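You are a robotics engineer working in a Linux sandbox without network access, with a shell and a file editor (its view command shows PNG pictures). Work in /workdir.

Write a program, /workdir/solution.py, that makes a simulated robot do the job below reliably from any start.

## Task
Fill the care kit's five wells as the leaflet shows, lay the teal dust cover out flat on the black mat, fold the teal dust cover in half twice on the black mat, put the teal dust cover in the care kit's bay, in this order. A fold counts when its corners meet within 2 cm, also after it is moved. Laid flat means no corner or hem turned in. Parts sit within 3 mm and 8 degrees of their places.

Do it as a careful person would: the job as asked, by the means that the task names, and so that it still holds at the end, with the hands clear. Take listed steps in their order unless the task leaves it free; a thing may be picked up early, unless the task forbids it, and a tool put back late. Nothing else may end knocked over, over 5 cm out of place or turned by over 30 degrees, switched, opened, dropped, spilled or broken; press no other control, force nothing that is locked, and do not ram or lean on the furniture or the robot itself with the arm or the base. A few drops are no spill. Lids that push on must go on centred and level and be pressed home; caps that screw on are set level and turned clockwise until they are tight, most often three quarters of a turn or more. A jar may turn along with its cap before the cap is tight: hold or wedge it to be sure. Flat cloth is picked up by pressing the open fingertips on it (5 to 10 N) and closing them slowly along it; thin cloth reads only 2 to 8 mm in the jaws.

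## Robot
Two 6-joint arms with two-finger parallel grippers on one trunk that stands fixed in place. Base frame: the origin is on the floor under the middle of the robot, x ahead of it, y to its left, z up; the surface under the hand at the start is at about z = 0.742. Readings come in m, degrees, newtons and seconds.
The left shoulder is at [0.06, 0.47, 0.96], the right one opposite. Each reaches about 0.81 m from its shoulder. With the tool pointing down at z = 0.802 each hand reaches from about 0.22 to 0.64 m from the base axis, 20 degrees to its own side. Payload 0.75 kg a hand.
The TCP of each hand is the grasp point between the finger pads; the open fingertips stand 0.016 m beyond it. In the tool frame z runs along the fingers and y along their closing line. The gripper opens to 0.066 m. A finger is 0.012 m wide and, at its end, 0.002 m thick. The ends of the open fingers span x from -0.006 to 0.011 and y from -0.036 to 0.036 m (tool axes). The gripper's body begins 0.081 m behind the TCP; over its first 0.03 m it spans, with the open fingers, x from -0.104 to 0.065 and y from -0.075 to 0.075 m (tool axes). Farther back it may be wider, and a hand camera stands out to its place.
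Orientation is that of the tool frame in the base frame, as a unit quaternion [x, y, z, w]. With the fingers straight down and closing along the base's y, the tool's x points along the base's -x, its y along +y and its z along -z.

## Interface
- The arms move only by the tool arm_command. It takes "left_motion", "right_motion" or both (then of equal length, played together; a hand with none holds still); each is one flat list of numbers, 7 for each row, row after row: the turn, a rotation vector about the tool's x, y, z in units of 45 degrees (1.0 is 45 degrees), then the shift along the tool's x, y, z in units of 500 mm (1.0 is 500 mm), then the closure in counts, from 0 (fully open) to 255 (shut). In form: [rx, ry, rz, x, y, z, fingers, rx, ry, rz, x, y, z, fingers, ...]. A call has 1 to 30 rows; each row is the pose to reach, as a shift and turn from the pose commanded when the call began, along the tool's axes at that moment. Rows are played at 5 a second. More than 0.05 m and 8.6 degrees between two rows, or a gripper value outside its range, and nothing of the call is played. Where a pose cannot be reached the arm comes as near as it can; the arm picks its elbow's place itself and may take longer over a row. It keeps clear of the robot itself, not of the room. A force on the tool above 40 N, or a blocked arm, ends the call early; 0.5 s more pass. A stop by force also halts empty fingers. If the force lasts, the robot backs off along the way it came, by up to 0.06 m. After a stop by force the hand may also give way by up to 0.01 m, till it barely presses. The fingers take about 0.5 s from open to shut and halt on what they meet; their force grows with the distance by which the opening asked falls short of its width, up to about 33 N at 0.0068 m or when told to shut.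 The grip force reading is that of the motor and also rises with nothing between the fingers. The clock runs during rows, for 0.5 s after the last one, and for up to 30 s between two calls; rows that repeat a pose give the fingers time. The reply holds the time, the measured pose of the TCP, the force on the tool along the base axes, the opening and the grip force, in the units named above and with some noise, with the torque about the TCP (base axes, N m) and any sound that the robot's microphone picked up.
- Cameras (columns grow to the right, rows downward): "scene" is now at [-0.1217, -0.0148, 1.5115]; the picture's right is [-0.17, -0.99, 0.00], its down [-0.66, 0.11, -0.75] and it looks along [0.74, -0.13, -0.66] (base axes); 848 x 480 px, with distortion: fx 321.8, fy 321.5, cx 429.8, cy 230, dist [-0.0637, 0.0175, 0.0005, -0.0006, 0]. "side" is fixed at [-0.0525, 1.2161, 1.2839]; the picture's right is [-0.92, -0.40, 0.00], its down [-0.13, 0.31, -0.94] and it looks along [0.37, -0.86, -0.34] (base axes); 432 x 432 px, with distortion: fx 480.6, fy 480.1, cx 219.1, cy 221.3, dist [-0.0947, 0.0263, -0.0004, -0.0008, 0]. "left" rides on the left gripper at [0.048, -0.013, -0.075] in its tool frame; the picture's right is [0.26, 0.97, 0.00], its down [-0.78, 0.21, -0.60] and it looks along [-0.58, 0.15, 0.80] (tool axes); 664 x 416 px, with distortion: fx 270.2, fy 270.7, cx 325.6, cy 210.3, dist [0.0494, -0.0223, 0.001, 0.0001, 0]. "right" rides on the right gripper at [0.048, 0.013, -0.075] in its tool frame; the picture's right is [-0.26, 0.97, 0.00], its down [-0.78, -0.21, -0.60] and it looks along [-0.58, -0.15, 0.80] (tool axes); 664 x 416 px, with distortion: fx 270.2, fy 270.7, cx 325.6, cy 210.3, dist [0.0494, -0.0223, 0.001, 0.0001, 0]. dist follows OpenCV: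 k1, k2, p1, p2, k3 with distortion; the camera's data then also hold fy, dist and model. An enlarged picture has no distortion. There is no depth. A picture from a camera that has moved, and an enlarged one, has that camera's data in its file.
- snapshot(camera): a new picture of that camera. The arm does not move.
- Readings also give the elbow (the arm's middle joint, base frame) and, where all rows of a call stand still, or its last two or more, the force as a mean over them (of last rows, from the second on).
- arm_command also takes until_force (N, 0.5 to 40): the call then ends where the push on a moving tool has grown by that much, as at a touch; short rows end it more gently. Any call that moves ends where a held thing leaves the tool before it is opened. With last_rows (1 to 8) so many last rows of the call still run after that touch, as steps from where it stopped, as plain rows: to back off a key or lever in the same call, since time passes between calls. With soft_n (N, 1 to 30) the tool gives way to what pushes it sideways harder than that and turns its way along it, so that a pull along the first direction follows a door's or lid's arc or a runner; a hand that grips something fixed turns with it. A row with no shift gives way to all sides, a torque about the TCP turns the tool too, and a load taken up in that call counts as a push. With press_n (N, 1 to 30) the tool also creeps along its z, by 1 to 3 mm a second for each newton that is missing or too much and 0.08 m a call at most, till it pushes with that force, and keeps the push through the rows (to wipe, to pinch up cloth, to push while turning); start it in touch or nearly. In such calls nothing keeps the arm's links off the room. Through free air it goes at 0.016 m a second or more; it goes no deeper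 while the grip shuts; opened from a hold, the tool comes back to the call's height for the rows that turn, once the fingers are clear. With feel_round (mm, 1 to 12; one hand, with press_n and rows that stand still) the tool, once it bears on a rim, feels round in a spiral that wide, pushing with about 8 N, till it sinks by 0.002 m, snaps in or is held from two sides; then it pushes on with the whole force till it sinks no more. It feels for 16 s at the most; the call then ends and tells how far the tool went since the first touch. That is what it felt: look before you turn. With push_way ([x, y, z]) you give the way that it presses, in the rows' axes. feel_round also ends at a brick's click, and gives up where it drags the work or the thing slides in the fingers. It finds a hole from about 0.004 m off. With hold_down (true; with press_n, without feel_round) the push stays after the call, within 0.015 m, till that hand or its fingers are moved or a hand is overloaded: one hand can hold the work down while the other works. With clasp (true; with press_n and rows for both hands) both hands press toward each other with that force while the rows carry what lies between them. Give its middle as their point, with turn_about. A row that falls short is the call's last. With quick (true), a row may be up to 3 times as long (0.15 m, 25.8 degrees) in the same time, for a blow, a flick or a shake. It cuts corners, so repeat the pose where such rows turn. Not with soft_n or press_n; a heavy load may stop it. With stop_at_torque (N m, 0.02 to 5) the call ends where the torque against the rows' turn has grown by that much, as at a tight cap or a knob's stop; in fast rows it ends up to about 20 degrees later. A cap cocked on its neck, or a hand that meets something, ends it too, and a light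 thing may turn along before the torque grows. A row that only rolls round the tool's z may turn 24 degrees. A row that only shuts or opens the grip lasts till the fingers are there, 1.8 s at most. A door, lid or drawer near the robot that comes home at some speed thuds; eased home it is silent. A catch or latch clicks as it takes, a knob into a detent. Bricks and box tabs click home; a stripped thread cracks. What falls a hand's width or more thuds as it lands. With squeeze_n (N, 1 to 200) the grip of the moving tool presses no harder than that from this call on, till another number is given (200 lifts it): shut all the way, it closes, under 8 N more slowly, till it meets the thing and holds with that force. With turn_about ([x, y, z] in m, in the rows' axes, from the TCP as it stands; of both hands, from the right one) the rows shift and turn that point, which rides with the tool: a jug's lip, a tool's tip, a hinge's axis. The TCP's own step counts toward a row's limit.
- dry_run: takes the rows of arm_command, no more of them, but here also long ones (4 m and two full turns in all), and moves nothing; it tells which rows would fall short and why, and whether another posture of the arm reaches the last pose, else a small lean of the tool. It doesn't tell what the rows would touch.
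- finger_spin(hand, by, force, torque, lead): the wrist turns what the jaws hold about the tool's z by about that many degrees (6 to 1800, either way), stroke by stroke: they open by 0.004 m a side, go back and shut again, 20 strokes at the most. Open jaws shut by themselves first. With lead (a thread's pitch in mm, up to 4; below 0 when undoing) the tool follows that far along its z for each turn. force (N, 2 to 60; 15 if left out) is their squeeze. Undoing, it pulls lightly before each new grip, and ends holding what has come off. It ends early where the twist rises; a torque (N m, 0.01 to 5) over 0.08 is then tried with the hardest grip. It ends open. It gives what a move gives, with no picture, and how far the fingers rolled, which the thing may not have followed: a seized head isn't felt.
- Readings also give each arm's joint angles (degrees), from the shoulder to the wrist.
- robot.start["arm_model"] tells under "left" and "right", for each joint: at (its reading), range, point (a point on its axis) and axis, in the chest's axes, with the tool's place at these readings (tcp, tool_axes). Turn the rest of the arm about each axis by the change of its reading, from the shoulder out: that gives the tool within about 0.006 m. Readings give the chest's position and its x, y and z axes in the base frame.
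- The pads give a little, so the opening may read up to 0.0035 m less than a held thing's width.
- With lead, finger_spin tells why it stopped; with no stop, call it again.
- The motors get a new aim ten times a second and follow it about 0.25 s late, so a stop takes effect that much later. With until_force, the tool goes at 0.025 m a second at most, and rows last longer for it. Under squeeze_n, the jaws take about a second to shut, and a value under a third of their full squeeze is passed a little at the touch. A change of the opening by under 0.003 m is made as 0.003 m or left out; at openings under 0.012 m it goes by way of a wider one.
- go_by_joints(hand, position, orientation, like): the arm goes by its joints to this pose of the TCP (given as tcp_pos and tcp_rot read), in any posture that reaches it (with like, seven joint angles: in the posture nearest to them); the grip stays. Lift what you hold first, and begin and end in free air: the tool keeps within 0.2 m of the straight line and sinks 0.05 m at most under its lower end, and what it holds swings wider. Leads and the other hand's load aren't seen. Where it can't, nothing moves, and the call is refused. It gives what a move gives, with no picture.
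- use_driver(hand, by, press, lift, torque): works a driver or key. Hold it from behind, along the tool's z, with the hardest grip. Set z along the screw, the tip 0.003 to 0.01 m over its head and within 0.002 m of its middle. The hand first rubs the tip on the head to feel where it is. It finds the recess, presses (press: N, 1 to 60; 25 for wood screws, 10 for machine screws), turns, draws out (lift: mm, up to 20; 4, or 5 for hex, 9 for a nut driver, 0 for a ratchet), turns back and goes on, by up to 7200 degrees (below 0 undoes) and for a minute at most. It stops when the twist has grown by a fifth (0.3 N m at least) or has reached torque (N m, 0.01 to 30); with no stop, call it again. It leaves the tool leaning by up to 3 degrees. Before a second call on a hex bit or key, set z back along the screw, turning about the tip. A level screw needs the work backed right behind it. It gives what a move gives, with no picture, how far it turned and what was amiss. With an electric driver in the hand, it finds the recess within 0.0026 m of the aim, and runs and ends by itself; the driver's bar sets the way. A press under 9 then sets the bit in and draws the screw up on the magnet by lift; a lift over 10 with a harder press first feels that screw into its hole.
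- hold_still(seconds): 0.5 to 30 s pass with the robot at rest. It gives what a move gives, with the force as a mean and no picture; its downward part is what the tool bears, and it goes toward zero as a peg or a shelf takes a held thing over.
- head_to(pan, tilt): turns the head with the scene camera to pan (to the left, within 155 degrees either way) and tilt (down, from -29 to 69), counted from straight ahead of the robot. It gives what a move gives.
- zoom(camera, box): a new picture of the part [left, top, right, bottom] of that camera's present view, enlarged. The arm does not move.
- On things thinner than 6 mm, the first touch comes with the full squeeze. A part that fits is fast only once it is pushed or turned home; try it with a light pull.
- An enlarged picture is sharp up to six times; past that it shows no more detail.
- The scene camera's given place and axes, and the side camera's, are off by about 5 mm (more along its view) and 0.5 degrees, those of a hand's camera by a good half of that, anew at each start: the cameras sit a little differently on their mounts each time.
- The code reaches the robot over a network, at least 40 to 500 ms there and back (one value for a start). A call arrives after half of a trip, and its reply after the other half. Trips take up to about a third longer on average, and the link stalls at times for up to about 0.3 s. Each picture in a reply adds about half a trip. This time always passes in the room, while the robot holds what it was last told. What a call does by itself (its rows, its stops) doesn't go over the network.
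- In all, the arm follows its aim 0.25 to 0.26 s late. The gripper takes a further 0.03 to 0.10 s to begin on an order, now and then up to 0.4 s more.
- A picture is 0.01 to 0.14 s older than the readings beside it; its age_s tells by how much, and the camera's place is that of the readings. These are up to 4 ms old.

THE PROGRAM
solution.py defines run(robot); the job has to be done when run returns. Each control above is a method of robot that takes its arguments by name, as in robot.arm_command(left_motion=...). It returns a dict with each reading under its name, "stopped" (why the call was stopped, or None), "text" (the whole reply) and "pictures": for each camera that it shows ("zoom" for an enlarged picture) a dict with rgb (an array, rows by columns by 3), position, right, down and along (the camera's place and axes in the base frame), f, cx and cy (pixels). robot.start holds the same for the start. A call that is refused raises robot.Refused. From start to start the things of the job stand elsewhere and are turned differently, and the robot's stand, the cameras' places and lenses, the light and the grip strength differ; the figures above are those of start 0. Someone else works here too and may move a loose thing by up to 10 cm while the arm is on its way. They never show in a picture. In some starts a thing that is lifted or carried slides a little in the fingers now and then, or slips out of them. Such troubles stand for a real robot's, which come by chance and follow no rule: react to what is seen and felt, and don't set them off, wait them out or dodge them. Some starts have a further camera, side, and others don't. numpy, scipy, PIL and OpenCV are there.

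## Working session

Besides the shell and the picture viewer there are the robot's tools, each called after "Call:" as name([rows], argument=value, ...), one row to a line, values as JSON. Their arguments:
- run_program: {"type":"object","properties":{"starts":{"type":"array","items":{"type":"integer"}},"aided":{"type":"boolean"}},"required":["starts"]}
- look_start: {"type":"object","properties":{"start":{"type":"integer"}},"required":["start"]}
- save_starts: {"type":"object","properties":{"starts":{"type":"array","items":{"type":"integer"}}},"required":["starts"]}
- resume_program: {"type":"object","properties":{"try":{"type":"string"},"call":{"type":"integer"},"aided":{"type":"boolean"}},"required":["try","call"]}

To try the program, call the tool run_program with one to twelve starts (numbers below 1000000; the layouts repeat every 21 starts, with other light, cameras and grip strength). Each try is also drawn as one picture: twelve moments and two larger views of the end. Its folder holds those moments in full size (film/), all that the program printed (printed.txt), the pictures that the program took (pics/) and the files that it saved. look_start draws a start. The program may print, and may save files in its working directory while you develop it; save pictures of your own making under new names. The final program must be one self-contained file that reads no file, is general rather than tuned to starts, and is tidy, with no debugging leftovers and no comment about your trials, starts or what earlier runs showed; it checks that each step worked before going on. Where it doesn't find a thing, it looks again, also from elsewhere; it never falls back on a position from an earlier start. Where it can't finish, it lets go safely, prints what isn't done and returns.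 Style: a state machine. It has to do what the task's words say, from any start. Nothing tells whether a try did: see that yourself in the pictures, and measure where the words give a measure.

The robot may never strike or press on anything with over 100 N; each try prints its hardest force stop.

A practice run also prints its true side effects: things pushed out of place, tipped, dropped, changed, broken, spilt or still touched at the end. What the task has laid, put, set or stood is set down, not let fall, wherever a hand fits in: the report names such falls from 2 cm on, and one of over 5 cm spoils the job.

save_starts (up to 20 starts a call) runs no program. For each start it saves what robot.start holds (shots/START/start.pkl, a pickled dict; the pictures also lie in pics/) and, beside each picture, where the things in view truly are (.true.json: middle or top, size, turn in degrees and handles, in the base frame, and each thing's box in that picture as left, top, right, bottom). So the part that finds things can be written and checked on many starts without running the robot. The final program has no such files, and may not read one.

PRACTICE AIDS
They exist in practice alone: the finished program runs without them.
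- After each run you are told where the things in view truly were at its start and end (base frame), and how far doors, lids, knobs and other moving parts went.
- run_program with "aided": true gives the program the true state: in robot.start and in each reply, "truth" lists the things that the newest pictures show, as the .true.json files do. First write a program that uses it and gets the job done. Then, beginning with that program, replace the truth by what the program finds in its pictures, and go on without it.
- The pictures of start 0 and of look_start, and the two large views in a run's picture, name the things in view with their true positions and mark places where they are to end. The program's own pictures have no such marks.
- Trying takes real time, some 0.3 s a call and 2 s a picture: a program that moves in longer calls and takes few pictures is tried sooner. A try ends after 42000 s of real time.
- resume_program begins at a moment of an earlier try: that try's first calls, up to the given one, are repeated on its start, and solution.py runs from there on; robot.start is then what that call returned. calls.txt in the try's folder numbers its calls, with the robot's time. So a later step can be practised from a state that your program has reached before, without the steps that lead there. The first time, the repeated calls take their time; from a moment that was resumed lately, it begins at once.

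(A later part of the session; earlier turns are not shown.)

```bash
cd /workdir/dev; cat p7_pinch.py p6_cloth.py; sed -n '/def see_cloth/,$p' p8_job.py | head -330
```

```text
# ---------------------------------------------------------------- handling the cloth

STIFFNESS = np.array([340.0, 340.0, 340.0, 100.0, 100.0, 100.0])  # N m a radian, for each joint
PRESS = 7.0
LAYER = 0.002


class Slip(Trouble):
    """What a hand held has left it."""


class Pinch:
    """Where and how a hand pinches cloth.

    layers counts the cloth under the finger on the tool's -y and +y side; still is the side (-1 or 1) whose
    finger stays put while the other sweeps, or 0 if both move.
    """

    def __init__(self, point, azimuth, tilt, opening, layers, still=0, cost=0.0):
        self.point, self.azimuth, self.tilt, self.opening = np.array(point[:2], float), azimuth, tilt, opening
        self.layers, self.still, self.cost = layers, still, cost
        self.base = MAT_Z

    def pose(self, rise=0.0, opening=None):
        """The tool's pose once the jaws have closed to this opening."""
        opening = max(self.opening if opening is None else opening, 2 * LAYER * max(*self.layers, 1))
        low, high = (max(LAYER * count - 0.001, 0.0006) for count in self.layers)
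        bank = float(np.clip((high - low) / opening, -0.12, 0.12))
        centre = self.point + self.still * way(self.azimuth + 90) * (self.opening - opening) / 2
        level = (low + high) / 2 + self.still * (high - low - bank * opening) / 2
        level += 0.005 * abs(math.sin(math.radians(self.tilt)))
        return tip_pose(at(centre, self.base + level + rise), attitude(self.azimuth, self.tilt, math.degrees(bank)))


def azimuth_of(axes):
    return heading(axes[:, 1]) - 90


def upright(arm, tip, azimuth):
    """The pose with the fingers' ends at tip, as upright as the reach and as near the azimuth as the wrist allows."""
    bearing = arm.bearing(tip)
    return leaned(arm, np.asarray(tip, float), attitude(bearing + np.clip(wrap(azimuth - bearing), -120, 120)))


def pinch_options(arm, point, jaw_way, opening, layers, still, blocks, cost=0.0):
    """The ways, best first, in which the arm can pinch with jaws that close along jaw_way."""
    options = []
    for flip in (1, -1):
        azimuth = jaw_way - 90 * flip
        swing = wrap(azimuth - arm.bearing(point))
        for tilt in (-40, -34, -28, -20, -10, 0, 10, 20, 28, 34, 40) if abs(swing) < 145 else ():
            plan = Pinch(point, azimuth, tilt, opening, layers[::flip], still * flip)
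            stretch = [arm.stretch(*plan.pose(0.0, width)) for width in (opening, 0.0)]
            plan.cost = cost + (tilt / 25) ** 2 + (swing / 80) ** 2 + max(0, max(stretch) - 0.57) * 80
            if min(stretch) > 0.24 and max(stretch) < 0.588:
                options.append(plan)
    for plan in sorted(options, key=lambda plan: plan.cost):
        if hand_gap(plan.pose(), opening, blocks) > 0.005:
            q = arm.posture(*plan.pose())
            if q is not None and abs(q[5]) < 2.6 and q[4] > 0.3 and forearm_gap(arm, q, blocks) > 0.01:
                yield plan


def plan_pinch(arm, outline, spot, jaw_way, blocks, weight=1.0):
    """The best way for this arm to pinch the cloth at the spot, with jaws closing about along jaw_way; or None."""
    plans = []
    for off in sorted(range(-60, 61, 10), key=abs):
        cost = weight * (off / 20) ** 2
        if all(cost < plan.cost for plan in plans):
            point, opening = outline.bite(spot, jaw_way + off, 0.056)
            layers = (outline.inside(point + np.outer([-1, 1], way(jaw_way + off)) * opening / 2) > 0).astype(int)
            plans += itertools.islice(pinch_options(arm, point, jaw_way + off, opening, layers, layers[1] - layers[0],
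                                                    blocks, cost), 1)
    return min(plans, key=lambda plan: plan.cost, default=None)


def plan_tip_pinch(arm, outline, tip, blocks):
    """A pinch astride a pointed tip, or across the edge of a blunt one."""
    pointed = tip.angle < 118
    spot = tip.point + tip.inward * (0.022 if tip.angle < 85 else 0.016)
    return plan_pinch(arm, outline, spot, heading(tip.inward) + 90 * pointed, blocks, weight=1.0 if pointed else 0.3)


def holds(arm):
    return arm.grip > 250 and arm.opening > 0.0003


def pressed(rig, postures, openings, forces):
    """Rows that follow the postures while the jaws change and the fingertips press down with these forces."""
    tracks = {}
    for name, track in postures.items():
        tracks[name] = rig.aims(name, track, openings.get(name))
        for row, q, force in zip(tracks[name], track[1:], np.linspace(*forces, len(track))[1:]):
            pos, _, points, ways = rig[name].chain(q)
            row[:6] -= force * Arm.jacobian(pos, points, ways)[2] / STIFFNESS
    return tracks


def touch_down(rig, poses, force):
    """Lowers the fingertips to these poses and presses; returns the postures at which they touch."""
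    descent = rig.trace({name: [pose] for name, pose in poses.items()}, 0.035, 36)
    tracks = pressed(rig, descent, {}, (0.0, 0.0))
    for name, track in tracks.items():
        pos, _, points, ways = rig[name].chain(descent[name][-1])
        track.append(track[-1] - np.r_[force * Arm.jacobian(pos, points, ways)[2] / STIFFNESS, 0])
    rig.send(tracks)
    return {name: track[-1] for name, track in descent.items()}


def pinch(rig, plans, blocks):
    """Presses the open fingertips down, closes them slowly and lifts a little; returns the hands that hold cloth."""
    travel(rig, {name: plan.pose(0.035) for name, plan in plans.items()}, blocks,
           {name: plan.opening for name, plan in plans.items()})
    return pinch_here(rig, plans)


def pinch_here(rig, plans):
    hook("hover", rig, plans)
    postures = {name: [q] for name, q in touch_down(rig, {name: plan.pose() for name, plan in plans.items()}, PRESS).items()}
    hook("down", rig, plans)
    for share in np.linspace(1, 0, 17)[1:]:
        for name, plan in plans.items():
            q = rig[name].solve(*plan.pose(0.0, share * plan.opening), postures[name][-1])
            postures[name].append(postures[name][-1] if q is None else q)
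    tracks = pressed(rig, postures, dict.fromkeys(plans, 0.0), (PRESS, 0.7 * PRESS))
    while tracks and not rig.send(tracks):
        done = max(int(min(np.interp(-rig[name].opening, [-plan.opening, 0], [0, 16]) for name, plan in plans.items())),
                   20 - len(next(iter(tracks.values()))))
        tracks = {name: track[done - 16:] for name, track in tracks.items()} if done < 16 else None
    hook("shut", rig, plans)
    rig.jaws(plans, 0.0)
    for _ in range(3):
        if rig.move({name: [plan.pose(0.035, 0.0)] for name, plan in plans.items()}, speed=0.05, opening=0.0):
            break
    hook("lift", rig, plans)
    return [name for name in plans if holds(rig[name])]


def carry_along(rig, postures):
    """Moves hands that hold something, and goes on after a stop as long as they still hold it."""
    for _ in range(4):
        arrived = rig.follow(postures)
        if not all(holds(rig[name]) for name in postures):
            raise Slip("the load slipped out of the fingers")
        if arrived:
            return
        done = int(np.argmin(sum(length(np.array(track) - rig[name].q) for name, track in postures.items())))
        postures = {name: [rig[name].q] + track[min(done + 1, len(track) - 1):] for name, track in postures.items()}
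    raise Trouble(f"the hand keeps being stopped: {rig.stopped}")


def carry(rig, paths, speed=0.13):
    carry_along(rig, rig.trace(paths, speed, 36))


def let_go(rig, aways, opening=0.03):
    """Opens the jaws, each toward the given direction while its other finger stays put, and lifts them clear."""
    starts = {}
    for name, away in aways.items():
        axes = rig[name].pose[1]
        shift = axes[:, 1] * float(np.clip(3 * (at(away, 0.0) @ axes[:, 1]), -1, 1)) * opening / 2
        starts[name] = rig[name].tip + at(shift, max(shift[2], 0.0) + 0.001), axes
    rig.move({name: [leaned(rig[name], tip, axes, 0.588)] for name, (tip, axes) in starts.items()}, 0.02, opening=opening)
    rig.move({name: [leaned(rig[name], tip + at(aways[name] * out, up), axes, 0.588) for out, up in ((0.004, 0.025), (0.01, 0.06))]
              for name, (tip, axes) in starts.items()}, speed=0.08, opening=opening)

# ---------------------------------------------------------------- seeing the cloth

CLOTH = np.array([0.30, 0.44])  # along x and y, once it is laid out
CLOTH_Z = MAT_Z + 0.0012

Tip = collections.namedtuple("Tip", "point inward angle clutter")


def teal(camera):
    """Mask of the cloth's colour."""
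    red, green, blue = cv2.split(cv2.GaussianBlur(camera.rgb.astype(np.float32), (0, 0), 0.8))
    cyan = np.minimum(green, blue)
    return (cyan - red > 0.24 * cyan + 4) & (abs(green - blue) < 0.55 * (np.maximum(green, blue) - red))


def dark_lines(camera, mask):
    """The thin shadows that hems and folds throw on the cloth below them, from 0 to 1."""
    value = cv2.GaussianBlur(np.log(camera.rgb[..., 1:].astype(np.float32).mean(2) + 3), (0, 0), 1.0)
    xx, yy, xy = (cv2.Sobel(value, -1, dx, dy, ksize=3) / 4 for dx, dy in ((2, 0), (0, 2), (1, 1)))
    ridge = (xx + yy) / 2 + np.hypot((xx - yy) / 2, xy)
    within = cv2.erode(mask.astype(np.uint8), np.ones((5, 5), np.uint8)) > 0
    grain = max(float(np.median(ridge[within])), 0.002) if within.any() else 1.0
    return cv2.dilate(np.clip(ridge / (3 * grain) - 1, 0, 1) * within, np.ones((3, 3), np.uint8))


class Outline:
    """The cloth's silhouette and the lines within it, laid onto the mat's plane."""

    def __init__(self, camera, contour, z):
        self.cut_off = bool(((contour < 2) | (contour > camera.size - 3)).any())
        points = camera.ground(ndimage.gaussian_filter1d(contour, 1.0, axis=0, mode="wrap"), z)[:, :2]
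        if cv2.contourArea(points.astype(np.float32), True) < 0:
            points = points[::-1]
        closed = np.vstack([points, points[:1]])
        run = np.r_[0, np.cumsum(length(np.diff(closed, axis=0)))]
        marks = np.arange(0, run[-1], 0.001)
        self.points = np.c_[np.interp(marks, run, closed[:, 0]), np.interp(marks, run, closed[:, 1])]
        self.area = cv2.contourArea(points.astype(np.float32))
        self.grid = Grid(points.min(0) - 0.06, points.max(0) + 0.06, 0.001)
        self.mask = self.grid.fill(points)
        self.centre = self.grid.xy[self.mask].mean(0)
        self.depth = self.grid.cell * (ndimage.distance_transform_edt(self.mask) - ndimage.distance_transform_edt(~self.mask))
        seen = cv2.fillPoly(np.zeros(camera.rgb.shape[:2], np.uint8), [contour.astype(np.int32)], 1)
        self.lines = self.grid.view(camera, z, dark_lines(camera, seen))
        self.tips = self.find_tips()

    def inside(self, xy):
        """How far inside the silhouette these points lie; below zero outside."""
        return self.grid.read(self.depth, xy, -0.06, 1)

    def find_tips(self):
        """The places where the silhouette comes to a point."""
        def opening_angle(reach):
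            ahead, behind = (np.roll(self.points, k, 0) - self.points for k in (-reach, reach))
            angle = np.arctan2((normal_of(ahead) * behind).sum(1), (ahead * behind).sum(1)) % (2 * np.pi)
            return np.degrees(angle), unit(unit(ahead) + unit(behind))

        wide, inward = opening_angle(25)
        angle = 0.6 * wide + 0.4 * opening_angle(8)[0]
        tips = []
        for i in np.flatnonzero((angle == ndimage.minimum_filter1d(angle, 51, mode="wrap")) & (angle < 150)):
            near = self.mask & (length(self.grid.xy - self.points[i]) < 0.035)
            tips.append(Tip(self.points[i], inward[i], angle[i], float(self.lines[near].mean()) if near.any() else 1.0))
        return tips

    def hem_between(self, start, end):
        """The likeliest hem from one point to another: the share of it that shows, and its length."""
        along, offsets = np.linspace(start, end, int(length(end - start) / 0.004)), np.arange(-0.06, 0.0601, 0.002)
        step = length(along[1] - along[0])
        places = along[:, None] + offsets[:, None] * normal_of(unit(end - start))
        shows = np.maximum(self.grid.read(self.lines, places, 0.0, 1), abs(self.inside(places)) < 0.003)
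        moves = np.arange(-2, 3)
        detour = 2 * (np.hypot(1, moves * 0.002 / step) - 1)
        cost, origins = abs(offsets) * 1000, []
        for row in shows[1:]:
            options = np.array([np.roll(np.r_[cost, [1e3] * 2], move)[:-2] for move in moves]) + detour[:, None]
            origins.append(moves[options.argmin(0)])
            cost = options.min(0) + 1 - row
        path = [int(np.argmin(cost + abs(offsets) * 1000))]
        for origin in reversed(origins):
            path.append(path[-1] - origin[path[-1]])
        path = np.array(path[::-1])
        rise = np.diff(ndimage.gaussian_filter1d(offsets[path], 2, mode="nearest"))
        return float(shows[np.arange(len(path)), path].mean()), float(np.hypot(step, rise).sum())

    def long_hems(self):
        """Pairs of tips that look like the ends of a long hem, as (doubt, left tip, right tip), best first."""
        found = []
        for one, two in itertools.combinations([tip for tip in self.tips if tip.angle < 135], 2):
            if CLOTH[1] - 0.09 < length(one.point - two.point) < CLOTH[1] + 0.025:
                share, span = self.hem_between(one.point, two.point)
                ends = sum(2 * tip.clutter + max(0.0, tip.angle - 100) / 100 for tip in (one, two))
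                far_side = (one.point[0] + two.point[0]) / 2 > self.centre[0] + 0.02
                doubt = 4 * (1 - share) + 20 * max(0.0, abs(span - CLOTH[1] + 0.005) - 0.01) + ends + 0.3 * far_side
                found.append((doubt, *sorted((one, two), key=lambda tip: -tip.point[1])))
        return sorted(found, key=lambda hem: hem[0])

    def box(self):
        """Corners of the tightest rectangle: near left, far left, far right, near right."""
        corners = cv2.boxPoints(cv2.minAreaRect(self.points.astype(np.float32))).astype(float)
        return corners[[np.argmax(corners @ way(direction)) for direction in (135, 45, -45, -135)]]

    def corners(self):
        """The silhouette's outermost points toward the corners of its box."""
        box = self.box()
        outward = unit(box - np.roll(box, 1, 0)) + unit(box - np.roll(box, -1, 0))
        return self.points[np.argmax(self.points @ outward.T, 0)]

    def tip_at(self, point):
        near = self.grid.xy[self.mask & (length(self.grid.xy - point) < 0.035)]
        return Tip(point, unit(near.mean(0) - point), 360 * len(near) * self.grid.cell ** 2 / (math.pi * 0.035 ** 2), 0.0)

    def bite(self, spot, jaw_way, widest):
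        """Middle and opening of jaws that close through the spot: astride the cloth, or else across its nearer edge."""
        steps, direction = np.arange(-0.06, 0.0601, 0.001), way(jaw_way)
        lines = spot + steps[:, None, None] * direction + np.array([[-0.006], [0.0], [0.006]]) * normal_of(direction)
        free = (self.inside(lines) < 0).all(1)
        low, high = max(steps[free & (steps < 0)], default=-0.06), min(steps[free & (steps > 0)], default=0.06)
        if high - low < 0.052:
            return spot + direction * (low + high) / 2, min(high - low + 0.018, 0.064)
        edge, sign = (low, 1) if -low < high else (high, -1)
        return spot + direction * (edge + sign * (widest / 2 - 0.007)), widest


def find_cloth(camera, z=CLOTH_Z):
    mask = cv2.morphologyEx(teal(camera).astype(np.uint8), cv2.MORPH_OPEN, np.ones((2, 2), np.uint8))
    mask = cv2.morphologyEx(mask, cv2.MORPH_CLOSE, np.ones((3, 3), np.uint8))
    contours = [c[:, 0].astype(float) for c in cv2.findContours(mask, cv2.RETR_EXTERNAL, cv2.CHAIN_APPROX_NONE)[0]
                if len(c) > 20]
    contours = [c for c in contours if (camera.ray(c)[:, 2] < -0.2).all() and camera.ground(c, z)[:, 0].min() < 0.8]
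    if not contours:
        return None
    outline = Outline(camera, max(contours, key=lambda c: cv2.contourArea(c.astype(np.float32))), z)
    return outline if outline.area > 0.003 else None
    def see_cloth(self, tag):
        for grow in ((0.04, 0.08), (0.2, 0.45)):
            camera = self.rig.enlarge(at(self.mat.place((MAT_HALF + grow) * [[-1, -1], [1, -1], [1, 1], [-1, 1]]), MAT_Z))
            self.cloth = find_cloth(camera)
            hook("see", self, camera, tag)
            if self.cloth is not None and (self.holder or not self.cloth.cut_off):
                break
        if self.cloth is None:
            raise Trouble("the dust cover is not in sight")
        return self.cloth

    def lies_flat(self, cloth):
        corners = cloth.corners()
        sides = length(corners - np.roll(corners, -1, 0)) - np.tile(CLOTH, 2)
        print("flat?", round(cloth.area / CLOTH.prod(), 3), sides.round(3), abs(self.mat.local(corners)).max(0).round(3))
        return cloth.area > 0.95 * CLOTH.prod() and abs(sides).max() < 0.02 and (abs(self.mat.local(corners)) < MAT_HALF).all()

    def inspect(self):
        self.holder = None
        self.park()
        cloth = self.see_cloth("inspect")
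        if self.lies_flat(cloth):
            print("the dust cover lies flat")
            return "fold_once"
        hems = cloth.long_hems()
        print("hems", [round(hem[0], 2) for hem in hems])
        for doubt, *tips in hems:
            if doubt < 1.5 and self.lays < 4:
                pinches = self.plan_pair(cloth, tips)
                if pinches:
                    self.lays += 1
                    return "lay_flat" if self.take(pinches) else "inspect"
        self.lays = 0
        return "pick_up"

    def plan_pair(self, cloth, tips):
        """Pinches for the left and the right hand at these two tips, or None."""
        pinches = {}
        for name, tip in zip(HANDS, tips):
            pinches[name] = plan_tip_pinch(self.rig[name], cloth, tip, self.blocks)
        if None in pinches.values():
            return None
        gap = between_hands(*(plan.pose() for plan in pinches.values()))
        return pinches if gap > 0.02 else None

    def take(self, pinches):
        """Pinches the cloth; unless every hand gets hold of it, they all put it down again."""
        if len(pinch(self.rig, pinches, self.blocks)) == len(pinches):
            self.missed = []
            return True
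        print("a pinch missed the dust cover")
        self.missed += [plan.point for plan in pinches.values()]
        self.put_down(pinches)
        return False

    def put_down(self, names):
        rig = self.rig
        held = [name for name in names if holds(rig[name])]
        if held:
            rig.move({name: [leaned(rig[name], at(rig[name].tip, MAT_Z + 0.012), rig[name].pose[1], 0.585)] for name in held}, 0.1)
        let_go(rig, dict.fromkeys(names, np.zeros(2)))

    def pick_up(self):
        """Takes the tip that looks most like a corner."""
        cloth, options = self.cloth, []
        for tip, name in itertools.product(cloth.tips, HANDS):
            plan = plan_tip_pinch(self.rig[name], cloth, tip, self.blocks)
            if plan:
                missed = sum(length(point - plan.point) < 0.03 for point in self.missed)
                options.append((max(tip.angle, 100) / 20 + 10 * tip.clutter + 0.3 * plan.cost + missed, name, plan))
        if not options:
            raise Trouble("no hand can pinch the dust cover where it lies")
        _, name, plan = min(options, key=lambda option: option[0])
        if not self.take({name: plan}):
            return "inspect"
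        self.holder = name
        return "trail"

    def trail(self):
        """Lets the cloth hang from one hand and trails it over the mat: what hung lowest is a corner."""
        rig, name = self.rig, self.holder
        arm, side, middle = rig[name], SIDE[name], self.mat.centre
        spot, direction = np.array([middle[0] - 0.1, np.clip(-0.16 * side, middle[1] - 0.17, middle[1] + 0.17)]), way(72 * side)
        azimuth, tip = azimuth_of(arm.pose[1]), arm.tip
        carry(rig, {name: [upright(arm, tip + 0.12 * UP, azimuth), upright(arm, at((tip[:2] + spot) / 2, 1.1), azimuth),
                           upright(arm, at(spot, 1.27), arm.bearing(spot))]}, 0.18)
        rig.wait(1.0)
        carry(rig, {name: [upright(arm, at(spot + direction * out, z), arm.bearing(spot))
                           for out, z in ((0.1, 1.2), (0.22, 1.09), (0.33, 0.99), (0.44, 0.95))]})
        self.direction = direction
        return "take_tail"

    def tail_of(self, cloth):
        tip = min(cloth.tips, key=lambda tip: tip.point @ self.direction)
        outermost = cloth.points[np.argmin(cloth.points @ self.direction)]
        return tip if (tip.point - outermost) @ self.direction < 0.015 else cloth.tip_at(outermost)

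    def take_tail(self):
        rig, name, other = self.rig, self.holder, OTHER[self.holder]
        cloth = self.see_cloth("tail")
        tail = self.tail_of(cloth)
        reach = length(at(tail.point, MAT_Z) - rig[name].tip)
        print("tail", tail, "reach", reach)
        if reach > 0.455:
            for _ in range(3):
                plan = plan_tip_pinch(rig[other], cloth, tail, self.blocks)
                if plan is None:
                    break
                if pinch(rig, {other: plan}, self.blocks):
                    return "lay_diagonal"
                let_go(rig, {other: -self.direction})
                self.park([other])
                cloth = self.see_cloth("tail")
                tail = self.tail_of(cloth)
        self.heap(tail.point + self.direction * min(0.28, 0.7 * reach))
        for _ in range(3):
            self.park()
            cloth = self.see_cloth("tail2")
            tail = self.tail_of(cloth)
            plans = [(plan_tip_pinch(rig[hand], cloth, tail, self.blocks), hand) for hand in HANDS]
            plans = sorted((option for option in plans if option[0]), key=lambda option: option[0].cost)
            if not plans:
                break
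            if self.take({plans[0][1]: plans[0][0]}):
                self.holder = plans[0][1]
                return "trail"
        return "inspect"

    def heap(self, place):
        """Sets what the holding hand has down on the mat."""
        name, self.holder = self.holder, None
        arm = self.rig[name]
        place = self.mat.place(np.clip(self.mat.local(place), 0.07 - MAT_HALF, MAT_HALF - 0.07))
        carry(self.rig, {name: [upright(arm, at(place, MAT_Z + 0.04), azimuth_of(arm.pose[1]))]}, 0.16)
        let_go(self.rig, {name: np.zeros(2)}, 0.04)

    def carry_pair(self, steps, azimuths, speed=0.13):
        """Both hands, level with each other, through steps of (x, y, z, distance between them)."""
        carry(self.rig, {name: [upright(self.rig[name], [x, y + SIDE[name] * apart / 2, z], azimuths[name])
                                for x, y, z, apart in steps] for name in HANDS}, speed)

    def lay_diagonal(self):
        """Held by two opposite corners, the cloth lands as two triangles, with a long hem on top."""
        rig, (x, y) = self.rig, self.mat.centre + [0, 0.02]
        azimuths = {name: -45 * SIDE[name] for name in HANDS}
        middle = (rig["left"].tip + rig["right"].tip) / 2
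        self.carry_pair([(x - 0.06, (middle[1] + y) / 2, 1.0, 0.38), (x - 0.12, y, 1.05, 0.44), (x - 0.2, y, 1.03, 0.475)], azimuths)
        rig.wait(0.7)
        self.carry_pair([(x - 0.19, y, 0.99, 0.475), (x + 0.04, y, 0.78, 0.475), (x + 0.09, y, 0.76, 0.475),
                         (x + 0.1, y, 0.752, 0.475)], azimuths, 0.11)
        let_go(rig, {name: way(45 * SIDE[name]) for name in HANDS})
        return "inspect"

    def lay_flat(self):
        """Held by the ends of a long hem, the cloth hangs open and is drawn out over the mat."""
        rig, (x, y) = self.rig, self.mat.centre - [0, 0.015 * np.sign(self.mat.centre[1]) - 0.005]
        between = rig["left"].tip - rig["right"].tip
        azimuths = {name: azimuth_of(rig[name].pose[1]) + 90 - heading(between) for name in HANDS}
        middle, apart = rig["right"].tip + between / 2, CLOTH[1] - 0.024
        self.carry_pair([(middle[0] / 2 + 0.19, (middle[1] + y) / 2, 0.98, min(length(between), apart)),
                         (x - 0.13, y, 1.09, apart), (x - 0.21, y, 1.07, apart)], azimuths)
        rig.wait(0.7)
        hook("hung", self)
        self.carry_pair([(x - 0.19, y, 1.03, apart), (x + 0.03, y, 0.815, apart), (x + 0.085, y, 0.772, apart),
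                         (x + 0.11, y, 0.756, apart + 0.004), (x + 0.118, y, 0.75, apart + 0.006)], azimuths, 0.1)
        let_go(rig, {name: way(30 * SIDE[name]) for name in HANDS})
        return "inspect"

    # ------------------------------------------------------------ folding and stowing

    def fold_path(self, name, plan, goal, height):
        """Poses that take a pinched edge over to the goal without dragging the layer below."""
        span, azimuth = length(goal - plan.point), azimuth_of(plan.axes)
        return [upright(self.rig[name], at(plan.point + share * (goal - plan.point), MAT_Z + max(rise * span, height)), azimuth)
                for share, rise in ((0.14, 0.17), (0.4, 0.38), (0.6, 0.38), (0.9, 0.11), (1.0, 0.0))]

    def fold_once(self):
        """Both hands bring the far corners onto the near ones."""
        rig, cloth = self.rig, self.cloth
        near_left, far_left, far_right, near_right = (cloth.tip_at(corner) for corner in cloth.corners())
        pinches = self.plan_pair(cloth, (far_left, far_right))
        if pinches is None or not self.take(pinches):
            return "inspect"
        goals = {name: tip.point + 0.014 * tip.inward for name, tip in zip(HANDS, (near_left, near_right))}
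        carry(rig, {name: self.fold_path(name, pinches[name], goals[name], 0.012) for name in HANDS}, 0.09)
        hook("folded", self, goals)
        let_go(rig, {name: way(180 - 30 * SIDE[name]) for name in HANDS})
        self.park()
        self.see_cloth("fold1")
        return "fold_twice"

    def fold_twice(self):
        """One hand brings the middle of one end of the strip onto the other end."""
        rig, cloth = self.rig, self.cloth
        name = "left" if self.mat.centre[1] > 0 else "right"
        box = cloth.box()
        ends = [box[:2].mean(0), box[2:].mean(0)][::int(SIDE[name])]
        along = unit(ends[1] - ends[0])
        plan = plan_pinch(rig[name], cloth, ends[0] + 0.018 * along, heading(along), self.blocks, 0.044, thickness=0.004)
        if plan is None or not self.take({name: plan}):
            return None
        goal = ends[1] - 0.015 * along
        carry(rig, {name: self.fold_path(name, plan, goal, 0.016)}, 0.09)
        hook("folded", self, {name: goal})
        let_go(rig, {name: along}, 0.03)
        self.park()
        self.see_cloth("fold2")
        self.direction = along
        return "stow"

    def stow(self):
        """The right hand takes all layers by their free end and draws the packet out in the bay."""
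        rig, cloth, arm = self.rig, self.cloth, self.rig["right"]
        box = cloth.box()
        ends = sorted([box[:2].mean(0), box[2:].mean(0)], key=lambda end: -end @ self.direction)
        along = unit(ends[1] - ends[0])
        plan = plan_pinch(arm, cloth, ends[0] + 0.02 * along, heading(along), self.blocks, 0.055, thickness=0.008)
        if plan is None or not self.take({"right": plan}):
            return None
        x, y = self.bay
        azimuth = azimuth_of(plan.axes)
        turned = azimuth + wrap(-heading(along), 180)
        turned += 180 * (wrap(turned - 10) < -90) * (abs(turned + 180 - azimuth) < 120)
        carry(rig, {"right": [upright(arm, at(plan.point + 0.08 * along, 0.86), azimuth),
                              upright(arm, at(plan.point + 0.16 * along, 1.0), azimuth),
                              upright(arm, [x - 0.04, y + 0.15, 1.02], (azimuth + turned) / 2),
                              upright(arm, [x - 0.1, y, 1.0], turned)]}, 0.11)
        rig.wait(1.0)
        carry(rig, {"right": [upright(arm, [x + ahead, y, z], turned)
                              for ahead, z in ((-0.09, 0.96), (0.06, 0.8), (0.095, 0.772), (0.11, 0.762))]}, 0.09)
        let_go(rig, {"right": np.zeros(2)}, 0.035)
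        self.park()
        hook("bay", self)
        return None

    def recover(self):
        """After a slip: sets down what a hand still holds, and looks afresh."""
        held = [name for name in HANDS if holds(self.rig[name])]
        if len(held) == 1:
            self.holder = held[0]
            let_go(self.rig, {OTHER[held[0]]: np.zeros(2)})
            self.park([OTHER[held[0]]])
            return "trail"
        self.put_down(HANDS)
        return "inspect"
```

```bash
cd /workdir/dev; cat p2_arm.py p4_plan.py
```

```text
# ---------------------------------------------------------------- arms

JOINTS = [0, 1, 3, 4, 5, 6]
WRIST_BACK = 0.2  # from the TCP back to the wrist
ELBOW_STRAIGHT = math.radians(11)


class Arm:
    """Kinematics of one arm, as its motors read it and as it truly stands.

    The fit holds: six joint offsets, a turn and a shift of the arm's foot, a turn and a shift of the
    hand camera on its mount, and the flex of elbow and wrist under the arm's weight.
    """

    FIT_MEAN = np.r_[np.zeros(18), -0.001, -0.002]
    FIT_SPREAD = np.r_[[0.02, 0.01, 0.01, 0.06, 0.02, 0.02], [0.008] * 3, [0.008] * 3, [0.004] * 3, [0.002] * 3,
                       0.0005, 0.001]

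    def __init__(self, name, start):
        model, chest = start["arm_model"][name], np.array(start["chest position"], float)
        frame = np.array(start["chest axes"], float).T
        self.name = name
        self.zero = np.radians(np.array(model["at"], float)[JOINTS])
        self.limits = np.radians(np.array(model["range"], float)[JOINTS])
        self.points = np.array(model["point"], float)[JOINTS] @ frame.T + chest
        self.axes = unit(np.array(model["axis"], float)[JOINTS]) @ frame.T
        self.tcp = frame @ model["tcp"] + chest
        self.tool = Rotation.from_matrix(frame @ np.array(model["tool_axes"], float).T).as_matrix()
        self.shoulder = self.points[1]
        self.fit = self.FIT_MEAN.copy()
        self.grip = 0.0
        self.read(start)
        self.aim, self.adrift = self.q.copy(), True

    def read(self, reply):
        rough = np.radians(np.array(reply[self.name + "_joint angles"], float)[JOINTS])
        self.read_pos = np.array(reply[self.name + "_tcp_pos"], float)
        pos, axes, points, ways = self.chain(rough)
        shift = self.jacobian(pos, points, ways)[:3]
        self.q = rough + shift.T @ np.linalg.solve(shift @ shift.T + 1e-3 * np.eye(3), self.read_pos - pos)
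        self.read_axes = self.chain(self.q)[1]
        self.opening = reply[self.name + "_width"]
        self.force = np.array(reply[self.name + "_wrist_force"], float)

    def chain(self, q):
        """Tool pose, joint places and joint axes for the joint angles q."""
        turn, shift = np.eye(3), np.zeros(3)
        points, ways = np.empty((6, 3)), np.empty((6, 3))
        for j in range(6):
            points[j], ways[j] = turn @ self.points[j] + shift, turn @ self.axes[j]
            turn = turn @ rot(self.axes[j] * (q[j] - self.zero[j]))
            shift = points[j] - turn @ self.points[j]
        return turn @ self.tcp + shift, turn @ self.tool, points, ways

    @staticmethod
    def jacobian(pos, points, ways):
        return np.vstack([cross(ways, pos - points).T, ways.T])

    @staticmethod
    def load(pos, points, ways):
        """Rough torque of the arm's own weight on each joint."""
        middles = np.array([points[1] + points[2], points[2] + points[4], points[4] + pos]) / 2
        carried = np.array([[1, 1, 1], [1, 1, 1], [0, 1, 1], [0, 0, 1], [0, 0, 1], [0, 0, 1]]) * [7.8, 7.8, 8.8]
        lever = carried @ middles - carried.sum(1)[:, None] * points
        return lever[:, 0] * ways[:, 1] - lever[:, 1] * ways[:, 0]

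    def true_chain(self, q, fit=None):
        fit = self.fit if fit is None else fit
        pos, _, points, ways = self.chain(q)
        flex = self.load(pos, points, ways) * [0, 0, fit[18], 0, fit[19], 0]
        pos, axes, points, ways = self.chain(q + fit[:6] + flex)
        turn = rot(fit[6:9])
        shift = self.shoulder + fit[9:12] - turn @ self.shoulder
        return turn @ pos + shift, turn @ axes, points @ turn.T + shift, ways @ turn.T

    @property
    def pose(self):
        return self.true_chain(self.q)[:2]

    @property
    def tip(self):
        pos, axes = self.pose
        return pos + axes @ TIP

    def camera_pose(self, q, mount, fit=None):
        """True pose of the hand camera, whose stated place in the tool frame is mount."""
        fit = self.fit if fit is None else fit
        pos, axes = self.true_chain(q, fit)[:2]
        return axes @ rot(fit[12:15]) @ mount[0], pos + axes @ (mount[1] + fit[15:18])

    def solve(self, pos, axes, q):
        """Joint readings, near q, at which the tool truly has this pose; None where it is out of reach."""
        q = np.array(q, float)
        for _ in range(25):
            now, now_axes, points, ways = self.true_chain(q)
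            error = np.r_[pos - now, cv2.Rodrigues(axes @ now_axes.T)[0].ravel()]
            if abs(error).max() < 5e-5:
                free = (q > self.limits[:, 0] + 0.05).all() and (q < self.limits[:, 1] - 0.05).all()
                return q if free and q[2] > ELBOW_STRAIGHT + 0.15 else None
            jac = self.jacobian(now, points, ways)
            step = np.linalg.solve(jac.T @ jac + 1e-6 * np.eye(6), jac.T @ error)
            q += step * min(1.0, 0.4 / abs(step).max())
        return None

    def stretch(self, pos, axes):
        """Distance from the shoulder to the wrist, with a surcharge for a low wrist; beyond 0.59 it is out of reach."""
        wrist = pos - WRIST_BACK * axes[:, 2] - self.shoulder
        return length(wrist) + 0.27 * max(-wrist[2], 0.0)

    def bearing(self, pos):
        return heading(np.asarray(pos)[:2] - self.shoulder[:2])

    def guess(self, pos, axes):
        """Joint angles near the pose, with the elbow up and the forearm not rolled."""
        side, wrist = SIDE[self.name], pos - WRIST_BACK * axes[:, 2] - self.shoulder
        bearing = heading(wrist)
        half = math.acos(min(length(wrist) / 0.606, 0.99))
        rise = math.atan2(wrist[2], length(wrist[:2]))
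        lift, bend = math.pi / 2 - rise - half - ELBOW_STRAIGHT, 2 * half + ELBOW_STRAIGHT
        tilt = math.atan2(axes[:2, 2] @ way(bearing), -axes[2, 2])
        roll = wrap(heading(axes[:2, 1]) - 90 - bearing)
        return np.array([-side * math.radians(bearing), lift, bend, 0.0, math.pi - lift - bend - tilt,
                         side * math.radians(roll)])

    def posture(self, pos, axes):
        """Joint readings for the pose, or None."""
        if not 0.2 < self.stretch(pos, axes) < 0.6:
            return None
        return self.solve(pos, axes, self.guess(pos, axes))

    def play(self, q):
        """How far each joint sags beyond its aim, and how far friction lets it trail."""
        pos, _, points, ways = self.chain(q)
        load = self.load(pos, points, ways)
        sag = np.array([0, 0.18 * load[1], 0.1 * load[2], 0, 0, 0])
        trail = np.array([0.16, 0.35 + 0.1 * abs(load[1]), 0.45, 0.22, 0.25, 0.25])
        return np.radians(sag), np.radians(trail)


def tip_pose(tip, axes):
    """The tool pose that puts the fingers' ends at tip."""
    return np.asarray(tip, float) - axes @ TIP, axes


def blend(start, goal, share):
    """The pose part of the way between two poses."""
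    return start[0] + (goal[0] - start[0]) * share, start[1] @ rot(rotvec(start[1].T @ goal[1]) * share)


def counts(opening):
    return float(np.clip(255 * (1 - opening / FULL_OPENING), 0, 255))


class Rig:
    """The robot's controls, in true coordinates and with the joints' sag and friction made up for."""

    def __init__(self, robot):
        self.robot = robot
        self.arms = {name: Arm(name, robot.start) for name in HANDS}
        self.stopped = None
        self.head_turn, self.head_shift = np.eye(3), np.zeros(3)
        self.head = None

    def __getitem__(self, name):
        return self.arms[name]

    def note(self, reply):
        for arm in self.arms.values():
            arm.read(reply)
        self.stopped = reply["stopped"]
        return reply

    def wait(self, seconds):
        self.note(self.robot.hold_still(seconds=seconds))

    def jump(self, name, q):
        """Goes to a posture by the joints, in free air; after it the arm's aim is known exactly."""
        arm = self[name]
        aim = q - arm.play(q)[0]
        pos, axes = arm.chain(aim)[:2]
        like = np.insert(np.degrees(aim), 2, 0.0)
        self.note(self.robot.go_by_joints(hand=name, position=pos.tolist(), like=like.tolist(),
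                                          orientation=Rotation.from_matrix(axes).as_quat().tolist()))
        arm.aim, arm.adrift = aim, False

    def arrive(self, postures):
        """Checks, in free air, that the hands have come to the ends of these tracks, and sets them right if not."""
        for name, track in postures.items():
            arm, limit = self[name], self[name].play(track[-1])[1] + 0.028
            if (abs(arm.q - track[-1]) > limit).any():
                hook("astray", self, name, track[-1])
                self.jump(name, track[-1])
                if (abs(arm.q - track[-1]) > 1.5 * limit).any():
                    raise Trouble(f"the {name} hand is held up on its way")

    def send(self, tracks, **options):
        """Plays rows of joint aims and a grip, one list for each hand. False if the robot stopped early."""
        rows = {name: [np.r_[self[name].aim, self[name].grip]] for name in tracks}
        for k in range(len(next(iter(tracks.values())))):
            parts = 1
            for name, track in tracks.items():
                before, after = self[name].chain(rows[name][-1]), self[name].chain(track[k])
                turn = math.degrees(length(rotvec(before[1].T @ after[1])))
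                parts = max(parts, math.ceil(length(after[0] - before[0]) / 0.048), math.ceil(turn / 8.3))
            for name, track in tracks.items():
                rows[name] += list(np.linspace(rows[name][-1], track[k], parts + 1)[1:])
        total = len(next(iter(rows.values()))) - 1
        size = math.ceil(total / math.ceil(total / 30))
        for first in range(1, total + 1, size):
            motions = {}
            for name, track in rows.items():
                arm = self[name]
                origin, frame = arm.chain(arm.aim)[:2]
                motions[name + "_motion"] = flat = []
                for row in track[first:first + size]:
                    pos, axes = arm.chain(row)[:2]
                    flat += np.r_[np.degrees(rotvec(frame.T @ axes)) / 45, (pos - origin) @ frame / 0.5, row[6]].tolist()
            self.note(self.robot.arm_command(**motions, **options))
            for name, track in rows.items():
                arm, last = self[name], track[first:first + size][-1]
                arm.aim, arm.grip = last[:6], last[6]
                if self.stopped:
                    arm.aim, arm.adrift = arm.q - arm.play(arm.q)[0], True
            if self.stopped:
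                return False
        return True

    def trace(self, paths, speed, spin, begin=None):
        """Joint readings, row by row, that take each hand along its path of poses; the hands keep in step."""
        postures = {name: [begin[name] if begin else self[name].q] for name in paths}
        now = {name: self[name].true_chain(postures[name][0])[:2] for name in paths}
        legs = len(next(iter(paths.values())))
        spans = []
        for leg in range(legs):
            span = 1e-6
            for name, path in paths.items():
                start, goal = path[leg - 1] if leg else now[name], path[leg]
                span = max(span, length(goal[0] - start[0]) / speed,
                           math.degrees(length(rotvec(start[1].T @ goal[1]))) / spin)
            spans.append(span)
        times = np.r_[0, np.cumsum(spans)]
        for moment in np.linspace(0, times[-1], max(1, math.ceil(times[-1] / 0.2)) + 1)[1:]:
            leg = min(int(np.searchsorted(times, moment)) - 1, legs - 1)
            for name, path in paths.items():
                pose = blend(path[leg - 1] if leg else now[name], path[leg], (moment - times[leg]) / spans[leg])
                q = self[name].solve(*pose, postures[name][-1])
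                if q is None:
                    raise Trouble(f"the {name} hand cannot reach {np.round(pose[0], 3)}")
                postures[name].append(q)
        return postures

    def aims(self, name, postures, opening=None):
        """Rows that lead each joint by as much as it will trail."""
        arm, rows = self[name], []
        grips = np.linspace(arm.grip, arm.grip if opening is None else counts(opening), len(postures))[1:]
        for before, q, closure in zip(postures, postures[1:], grips):
            sag, trail = arm.play(q)
            rows.append(np.r_[q - sag + trail * np.clip((q - before) / 0.0008, -1, 1), closure])
        return rows

    def move(self, paths, speed=0.18, spin=36.0, opening=None, **options):
        """Takes hands along straight legs through the given true poses. False if the robot stopped early."""
        return self.follow(self.trace(paths, speed, spin), opening, **options)

    def follow(self, postures, opening=None, **options):
        openings = opening if isinstance(opening, dict) else dict.fromkeys(postures, opening)
        return self.send({name: self.aims(name, track, openings[name]) for name, track in postures.items()}, **options)

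    def creep(self, name, goal, rows=1):
        """Rows to a near goal that lead each joint by as much as it trails now, if it goes on the same way."""
        arm = self[name]
        q = arm.solve(*goal, arm.q)
        if q is None:
            raise Trouble(f"the {name} hand cannot reach {np.round(goal[0], 3)}")
        sag, trail = arm.play(arm.q)
        error = q - arm.q
        lead = (arm.aim + sag - arm.q) * np.sign(error)
        lead = np.where(lead > 0.5 * trail, np.minimum(lead, 2 * trail), 0.85 * trail) * np.sign(error)
        return [np.r_[np.where(abs(error) > 0.0006, step - arm.play(step)[0] + lead, arm.aim), arm.grip]
                for step in np.linspace(arm.q, q, rows + 1)[1:]]

    def settle(self, goals, within=0.0008, tries=4):
        """Works off what is left between the hands and their goals, in free air."""
        for _ in range(tries):
            tracks = {name: self.creep(name, (pos, axes)) for name, (pos, axes) in goals.items()
                      if length(self[name].pose[0] - pos) > within or length(rotvec(self[name].pose[1].T @ axes)) > 0.012}
            if not tracks or not self.send(tracks):
                return

    def jaws(self, names, opening, rows=1, **options):
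        """Changes the opening over so many rows while the arms hold their aims."""
        tracks = {name: [np.r_[self[name].aim, closure]
                         for closure in np.linspace(self[name].grip, counts(opening), rows + 1)[1:]] for name in names}
        return self.send(tracks, **options)

    def turn_head(self, pan, tilt):
        self.note(self.robot.head_to(pan=pan, tilt=tilt))
        self.wait(0.5)

    def _true_camera(self, name, picture):
        camera = Camera(picture)
        if name == "scene":
            return camera.placed(camera.axes @ self.head_turn, camera.pos + camera.axes @ self.head_shift)
        arm = self[name]
        camera.mount = arm.read_axes.T @ camera.axes, (camera.pos - arm.read_pos) @ arm.read_axes
        camera.q, camera.opening = arm.q, arm.opening
        camera.axes, camera.pos = arm.camera_pose(arm.q, camera.mount)
        return camera

    def look(self, name):
        camera = self._true_camera(name, self.robot.snapshot(camera=name)["pictures"][name])
        if name == "scene":
            self.head = camera
        return camera

    def enlarge(self, points, margin=6):
        """An enlarged picture from the head camera that holds all these points."""
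        pixels = self.head.pixel(points)
        low = np.clip(pixels.min(0) - margin, 0, self.head.size - 21)
        high = np.clip(pixels.max(0) + margin, low + 20, self.head.size - 1)
        reply = self.robot.zoom(camera="scene", box=[int(v) for v in (*low, *high)])
        return self._true_camera("scene", reply["pictures"]["zoom"])


# ---------------------------------------------------------------- keeping clear of things

def box_points(low, high, step=0.025):
    """Points on the faces of a box."""
    axes = [np.linspace(a, b, max(2, round((b - a) / step) + 1)) for a, b in zip(low, high)]
    points = np.stack(np.meshgrid(*axes), -1).reshape(-1, 3)
    return points[(np.isclose(points, low) | np.isclose(points, high)).any(1)]


HAND_BOXES = np.array([[[-0.104, -0.075, -0.13], [0.065, 0.075, -0.081]],  # gripper body
                       [[0.034, -0.028, -0.09], [0.063, 0.028, -0.06]],  # hand camera
                       [[-0.04, -0.04, -0.24], [0.04, 0.04, -0.13]]])  # wrist
BODY_POINTS = np.vstack([box_points(*box) for box in HAND_BOXES])


def finger_points(opening):
    depth = np.array([0.0, 0.008, 0.018, 0.03, 0.045, 0.06, 0.08])
    return np.vstack([np.c_[TIP[0] + sx * (0.006 + 0.2 * depth),
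                            sy * (opening / 2 + outer * (0.003 + 0.4 * depth)), TIP[2] - depth]
                      for sx in (-1, 0, 1) for sy in (-1, 1) for outer in (0, 1)])


class Block:
    """Something that stands on the table: a rounded rectangle in plan, up to a height."""

    def __init__(self, centre, top, radius=0.0, half=(0.0, 0.0), turn=0.0):
        self.centre, self.top, self.radius, self.half = np.array(centre[:2], float), top, radius, np.array(half, float)
        self.axes = np.array([way(turn), way(turn + 90)])

    def aside(self, xy):
        """Distance in plan."""
        return length(np.maximum(abs((xy[..., :2] - self.centre) @ self.axes.T) - self.half, 0)) - self.radius

    def gap(self, points):
        aside, above = self.aside(points), points[..., 2] - self.top
        return np.hypot(np.maximum(aside, 0), np.maximum(above, 0)) + np.minimum(np.maximum(aside, above), 0)


class Heap(Block):
    """Crumpled cloth, within its silhouette."""

    def __init__(self, outline):
        super().__init__(outline.centre, MAT_Z + 0.075)
        self.outline = outline

    def aside(self, xy):
        return np.maximum(-self.outline.inside(xy), length(xy[..., :2] - self.centre) - 0.25)


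def least_gap(blocks, points):
    return min((float(block.gap(points).min()) for block in blocks), default=1.0)


def hand_gap(pose, opening, blocks):
    """The least distance from the hand to the blocks, and from all of it but the fingers to the mat."""
    body = pose[0] + BODY_POINTS @ pose[1].T
    fingers = pose[0] + finger_points(opening) @ pose[1].T
    return min(body[:, 2].min() - MAT_Z, least_gap(blocks, np.vstack([body, fingers])))


def forearm_gap(arm, q, blocks):
    points = arm.true_chain(q)[2]
    line = np.linspace(points[2], points[4], 8)
    return min(line[:, 2].min() - MAT_Z, least_gap(blocks, line)) - 0.045


def between_hands(first, second, opening=0.03):
    """The least distance between two hands."""
    if length(first[0] - second[0]) > 0.55:
        return 0.1
    gaps = []
    for one, two in ((first, second), (second, first)):
        local = (one[0] + np.vstack([BODY_POINTS, finger_points(opening)]) @ one[1].T - two[0]) @ two[1]
        for low, high in HAND_BOXES:
            gaps.append(length(np.maximum(np.maximum(low - local, local - high), 0)).min())
    return min(min(gaps), length(first[0] - second[0]) - opening - 0.02)


def leaned(arm, tip, axes, stretch=0.575):
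    """The pose with the fingers' ends at tip, its axes swung away from the shoulder just enough to reach there."""
    pivot = at(-normal_of(way(arm.bearing(tip))), 0.0)
    poses = [tip_pose(tip, rot(pivot * math.radians(swing)) @ axes) for swing in range(0, 112, 2)]
    stretches = np.array([arm.stretch(*pose) for pose in poses])
    return poses[int(np.argmax(stretches <= max(stretch, stretches.min())))]


def lifted(arm, pose, z):
    """The pose, raised to at least this height of the fingers' ends."""
    tip = pose[0] + pose[1] @ TIP
    return leaned(arm, at(tip, z), pose[1], max(0.585, arm.stretch(*pose))) if tip[2] < z else pose


def route(rig, goals, blocks, floors, load=None):
    """Postures that take hands up, across at the lowest clear one of these heights, and down to their goal poses.

    load holds the points, in the tool's frame, of what a hand carries.
    """
    best = None
    for floor in floors:
        try:
            rise = rig.trace({name: [lifted(rig[name], rig[name].pose, floor)] for name in goals}, 0.2, 38)
            above = {name: rig[name].posture(*lifted(rig[name], goal, floor)) for name, goal in goals.items()}
            if any(q is None for q in above.values()):
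                continue
            descent = rig.trace({name: [goal] for name, goal in goals.items()}, 0.18, 38, above)
        except Trouble:
            continue
        rows = 1 + int(max(np.max(abs(above[name] - rise[name][-1]) / np.radians([4.5, 5, 7, 8, 8, 8])) for name in goals))
        across = {name: np.linspace(rise[name][-1], above[name], rows + 1) for name in goals}
        gap = 1.0
        for k in range(rows + 1):
            poses = {name: rig[name].true_chain(across[name][k] if name in goals else rig[name].q)[:2] for name in HANDS}
            gap = min([gap, between_hands(*poses.values())] + [hand_gap(poses[name], 0.05, blocks) for name in goals])
            for name in goals if load is not None else ():
                points = poses[name][0] + load @ poses[name][1].T
                gap = min(gap, least_gap(blocks, points), points[:, 2].min() - MAT_Z)
        if best is None or gap > best[0]:
            best = gap, {name: rise[name][:-1] + list(across[name]) + descent[name][1:] for name in goals}
        if gap > 0.018:
            break
    if best is None or best[0] < 0.005:
        raise Trouble("there is no clear way for the hand")
    return best[1]


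def travel(rig, goals, blocks, opening=None, floor=0.9):
    """Takes empty hands up, across and down to their goal poses."""
    for name in goals:
        arm = rig[name]
        if arm.adrift:
            rig.move({name: [lifted(arm, arm.pose, floor)]})
            rig.jump(name, arm.q)
    postures = route(rig, goals, blocks, (floor, floor + 0.07, floor + 0.15))
    if not rig.follow(postures, opening):
        raise Trouble(f"the hand was stopped on its way: {rig.stopped}")
    rig.arrive(postures)
```

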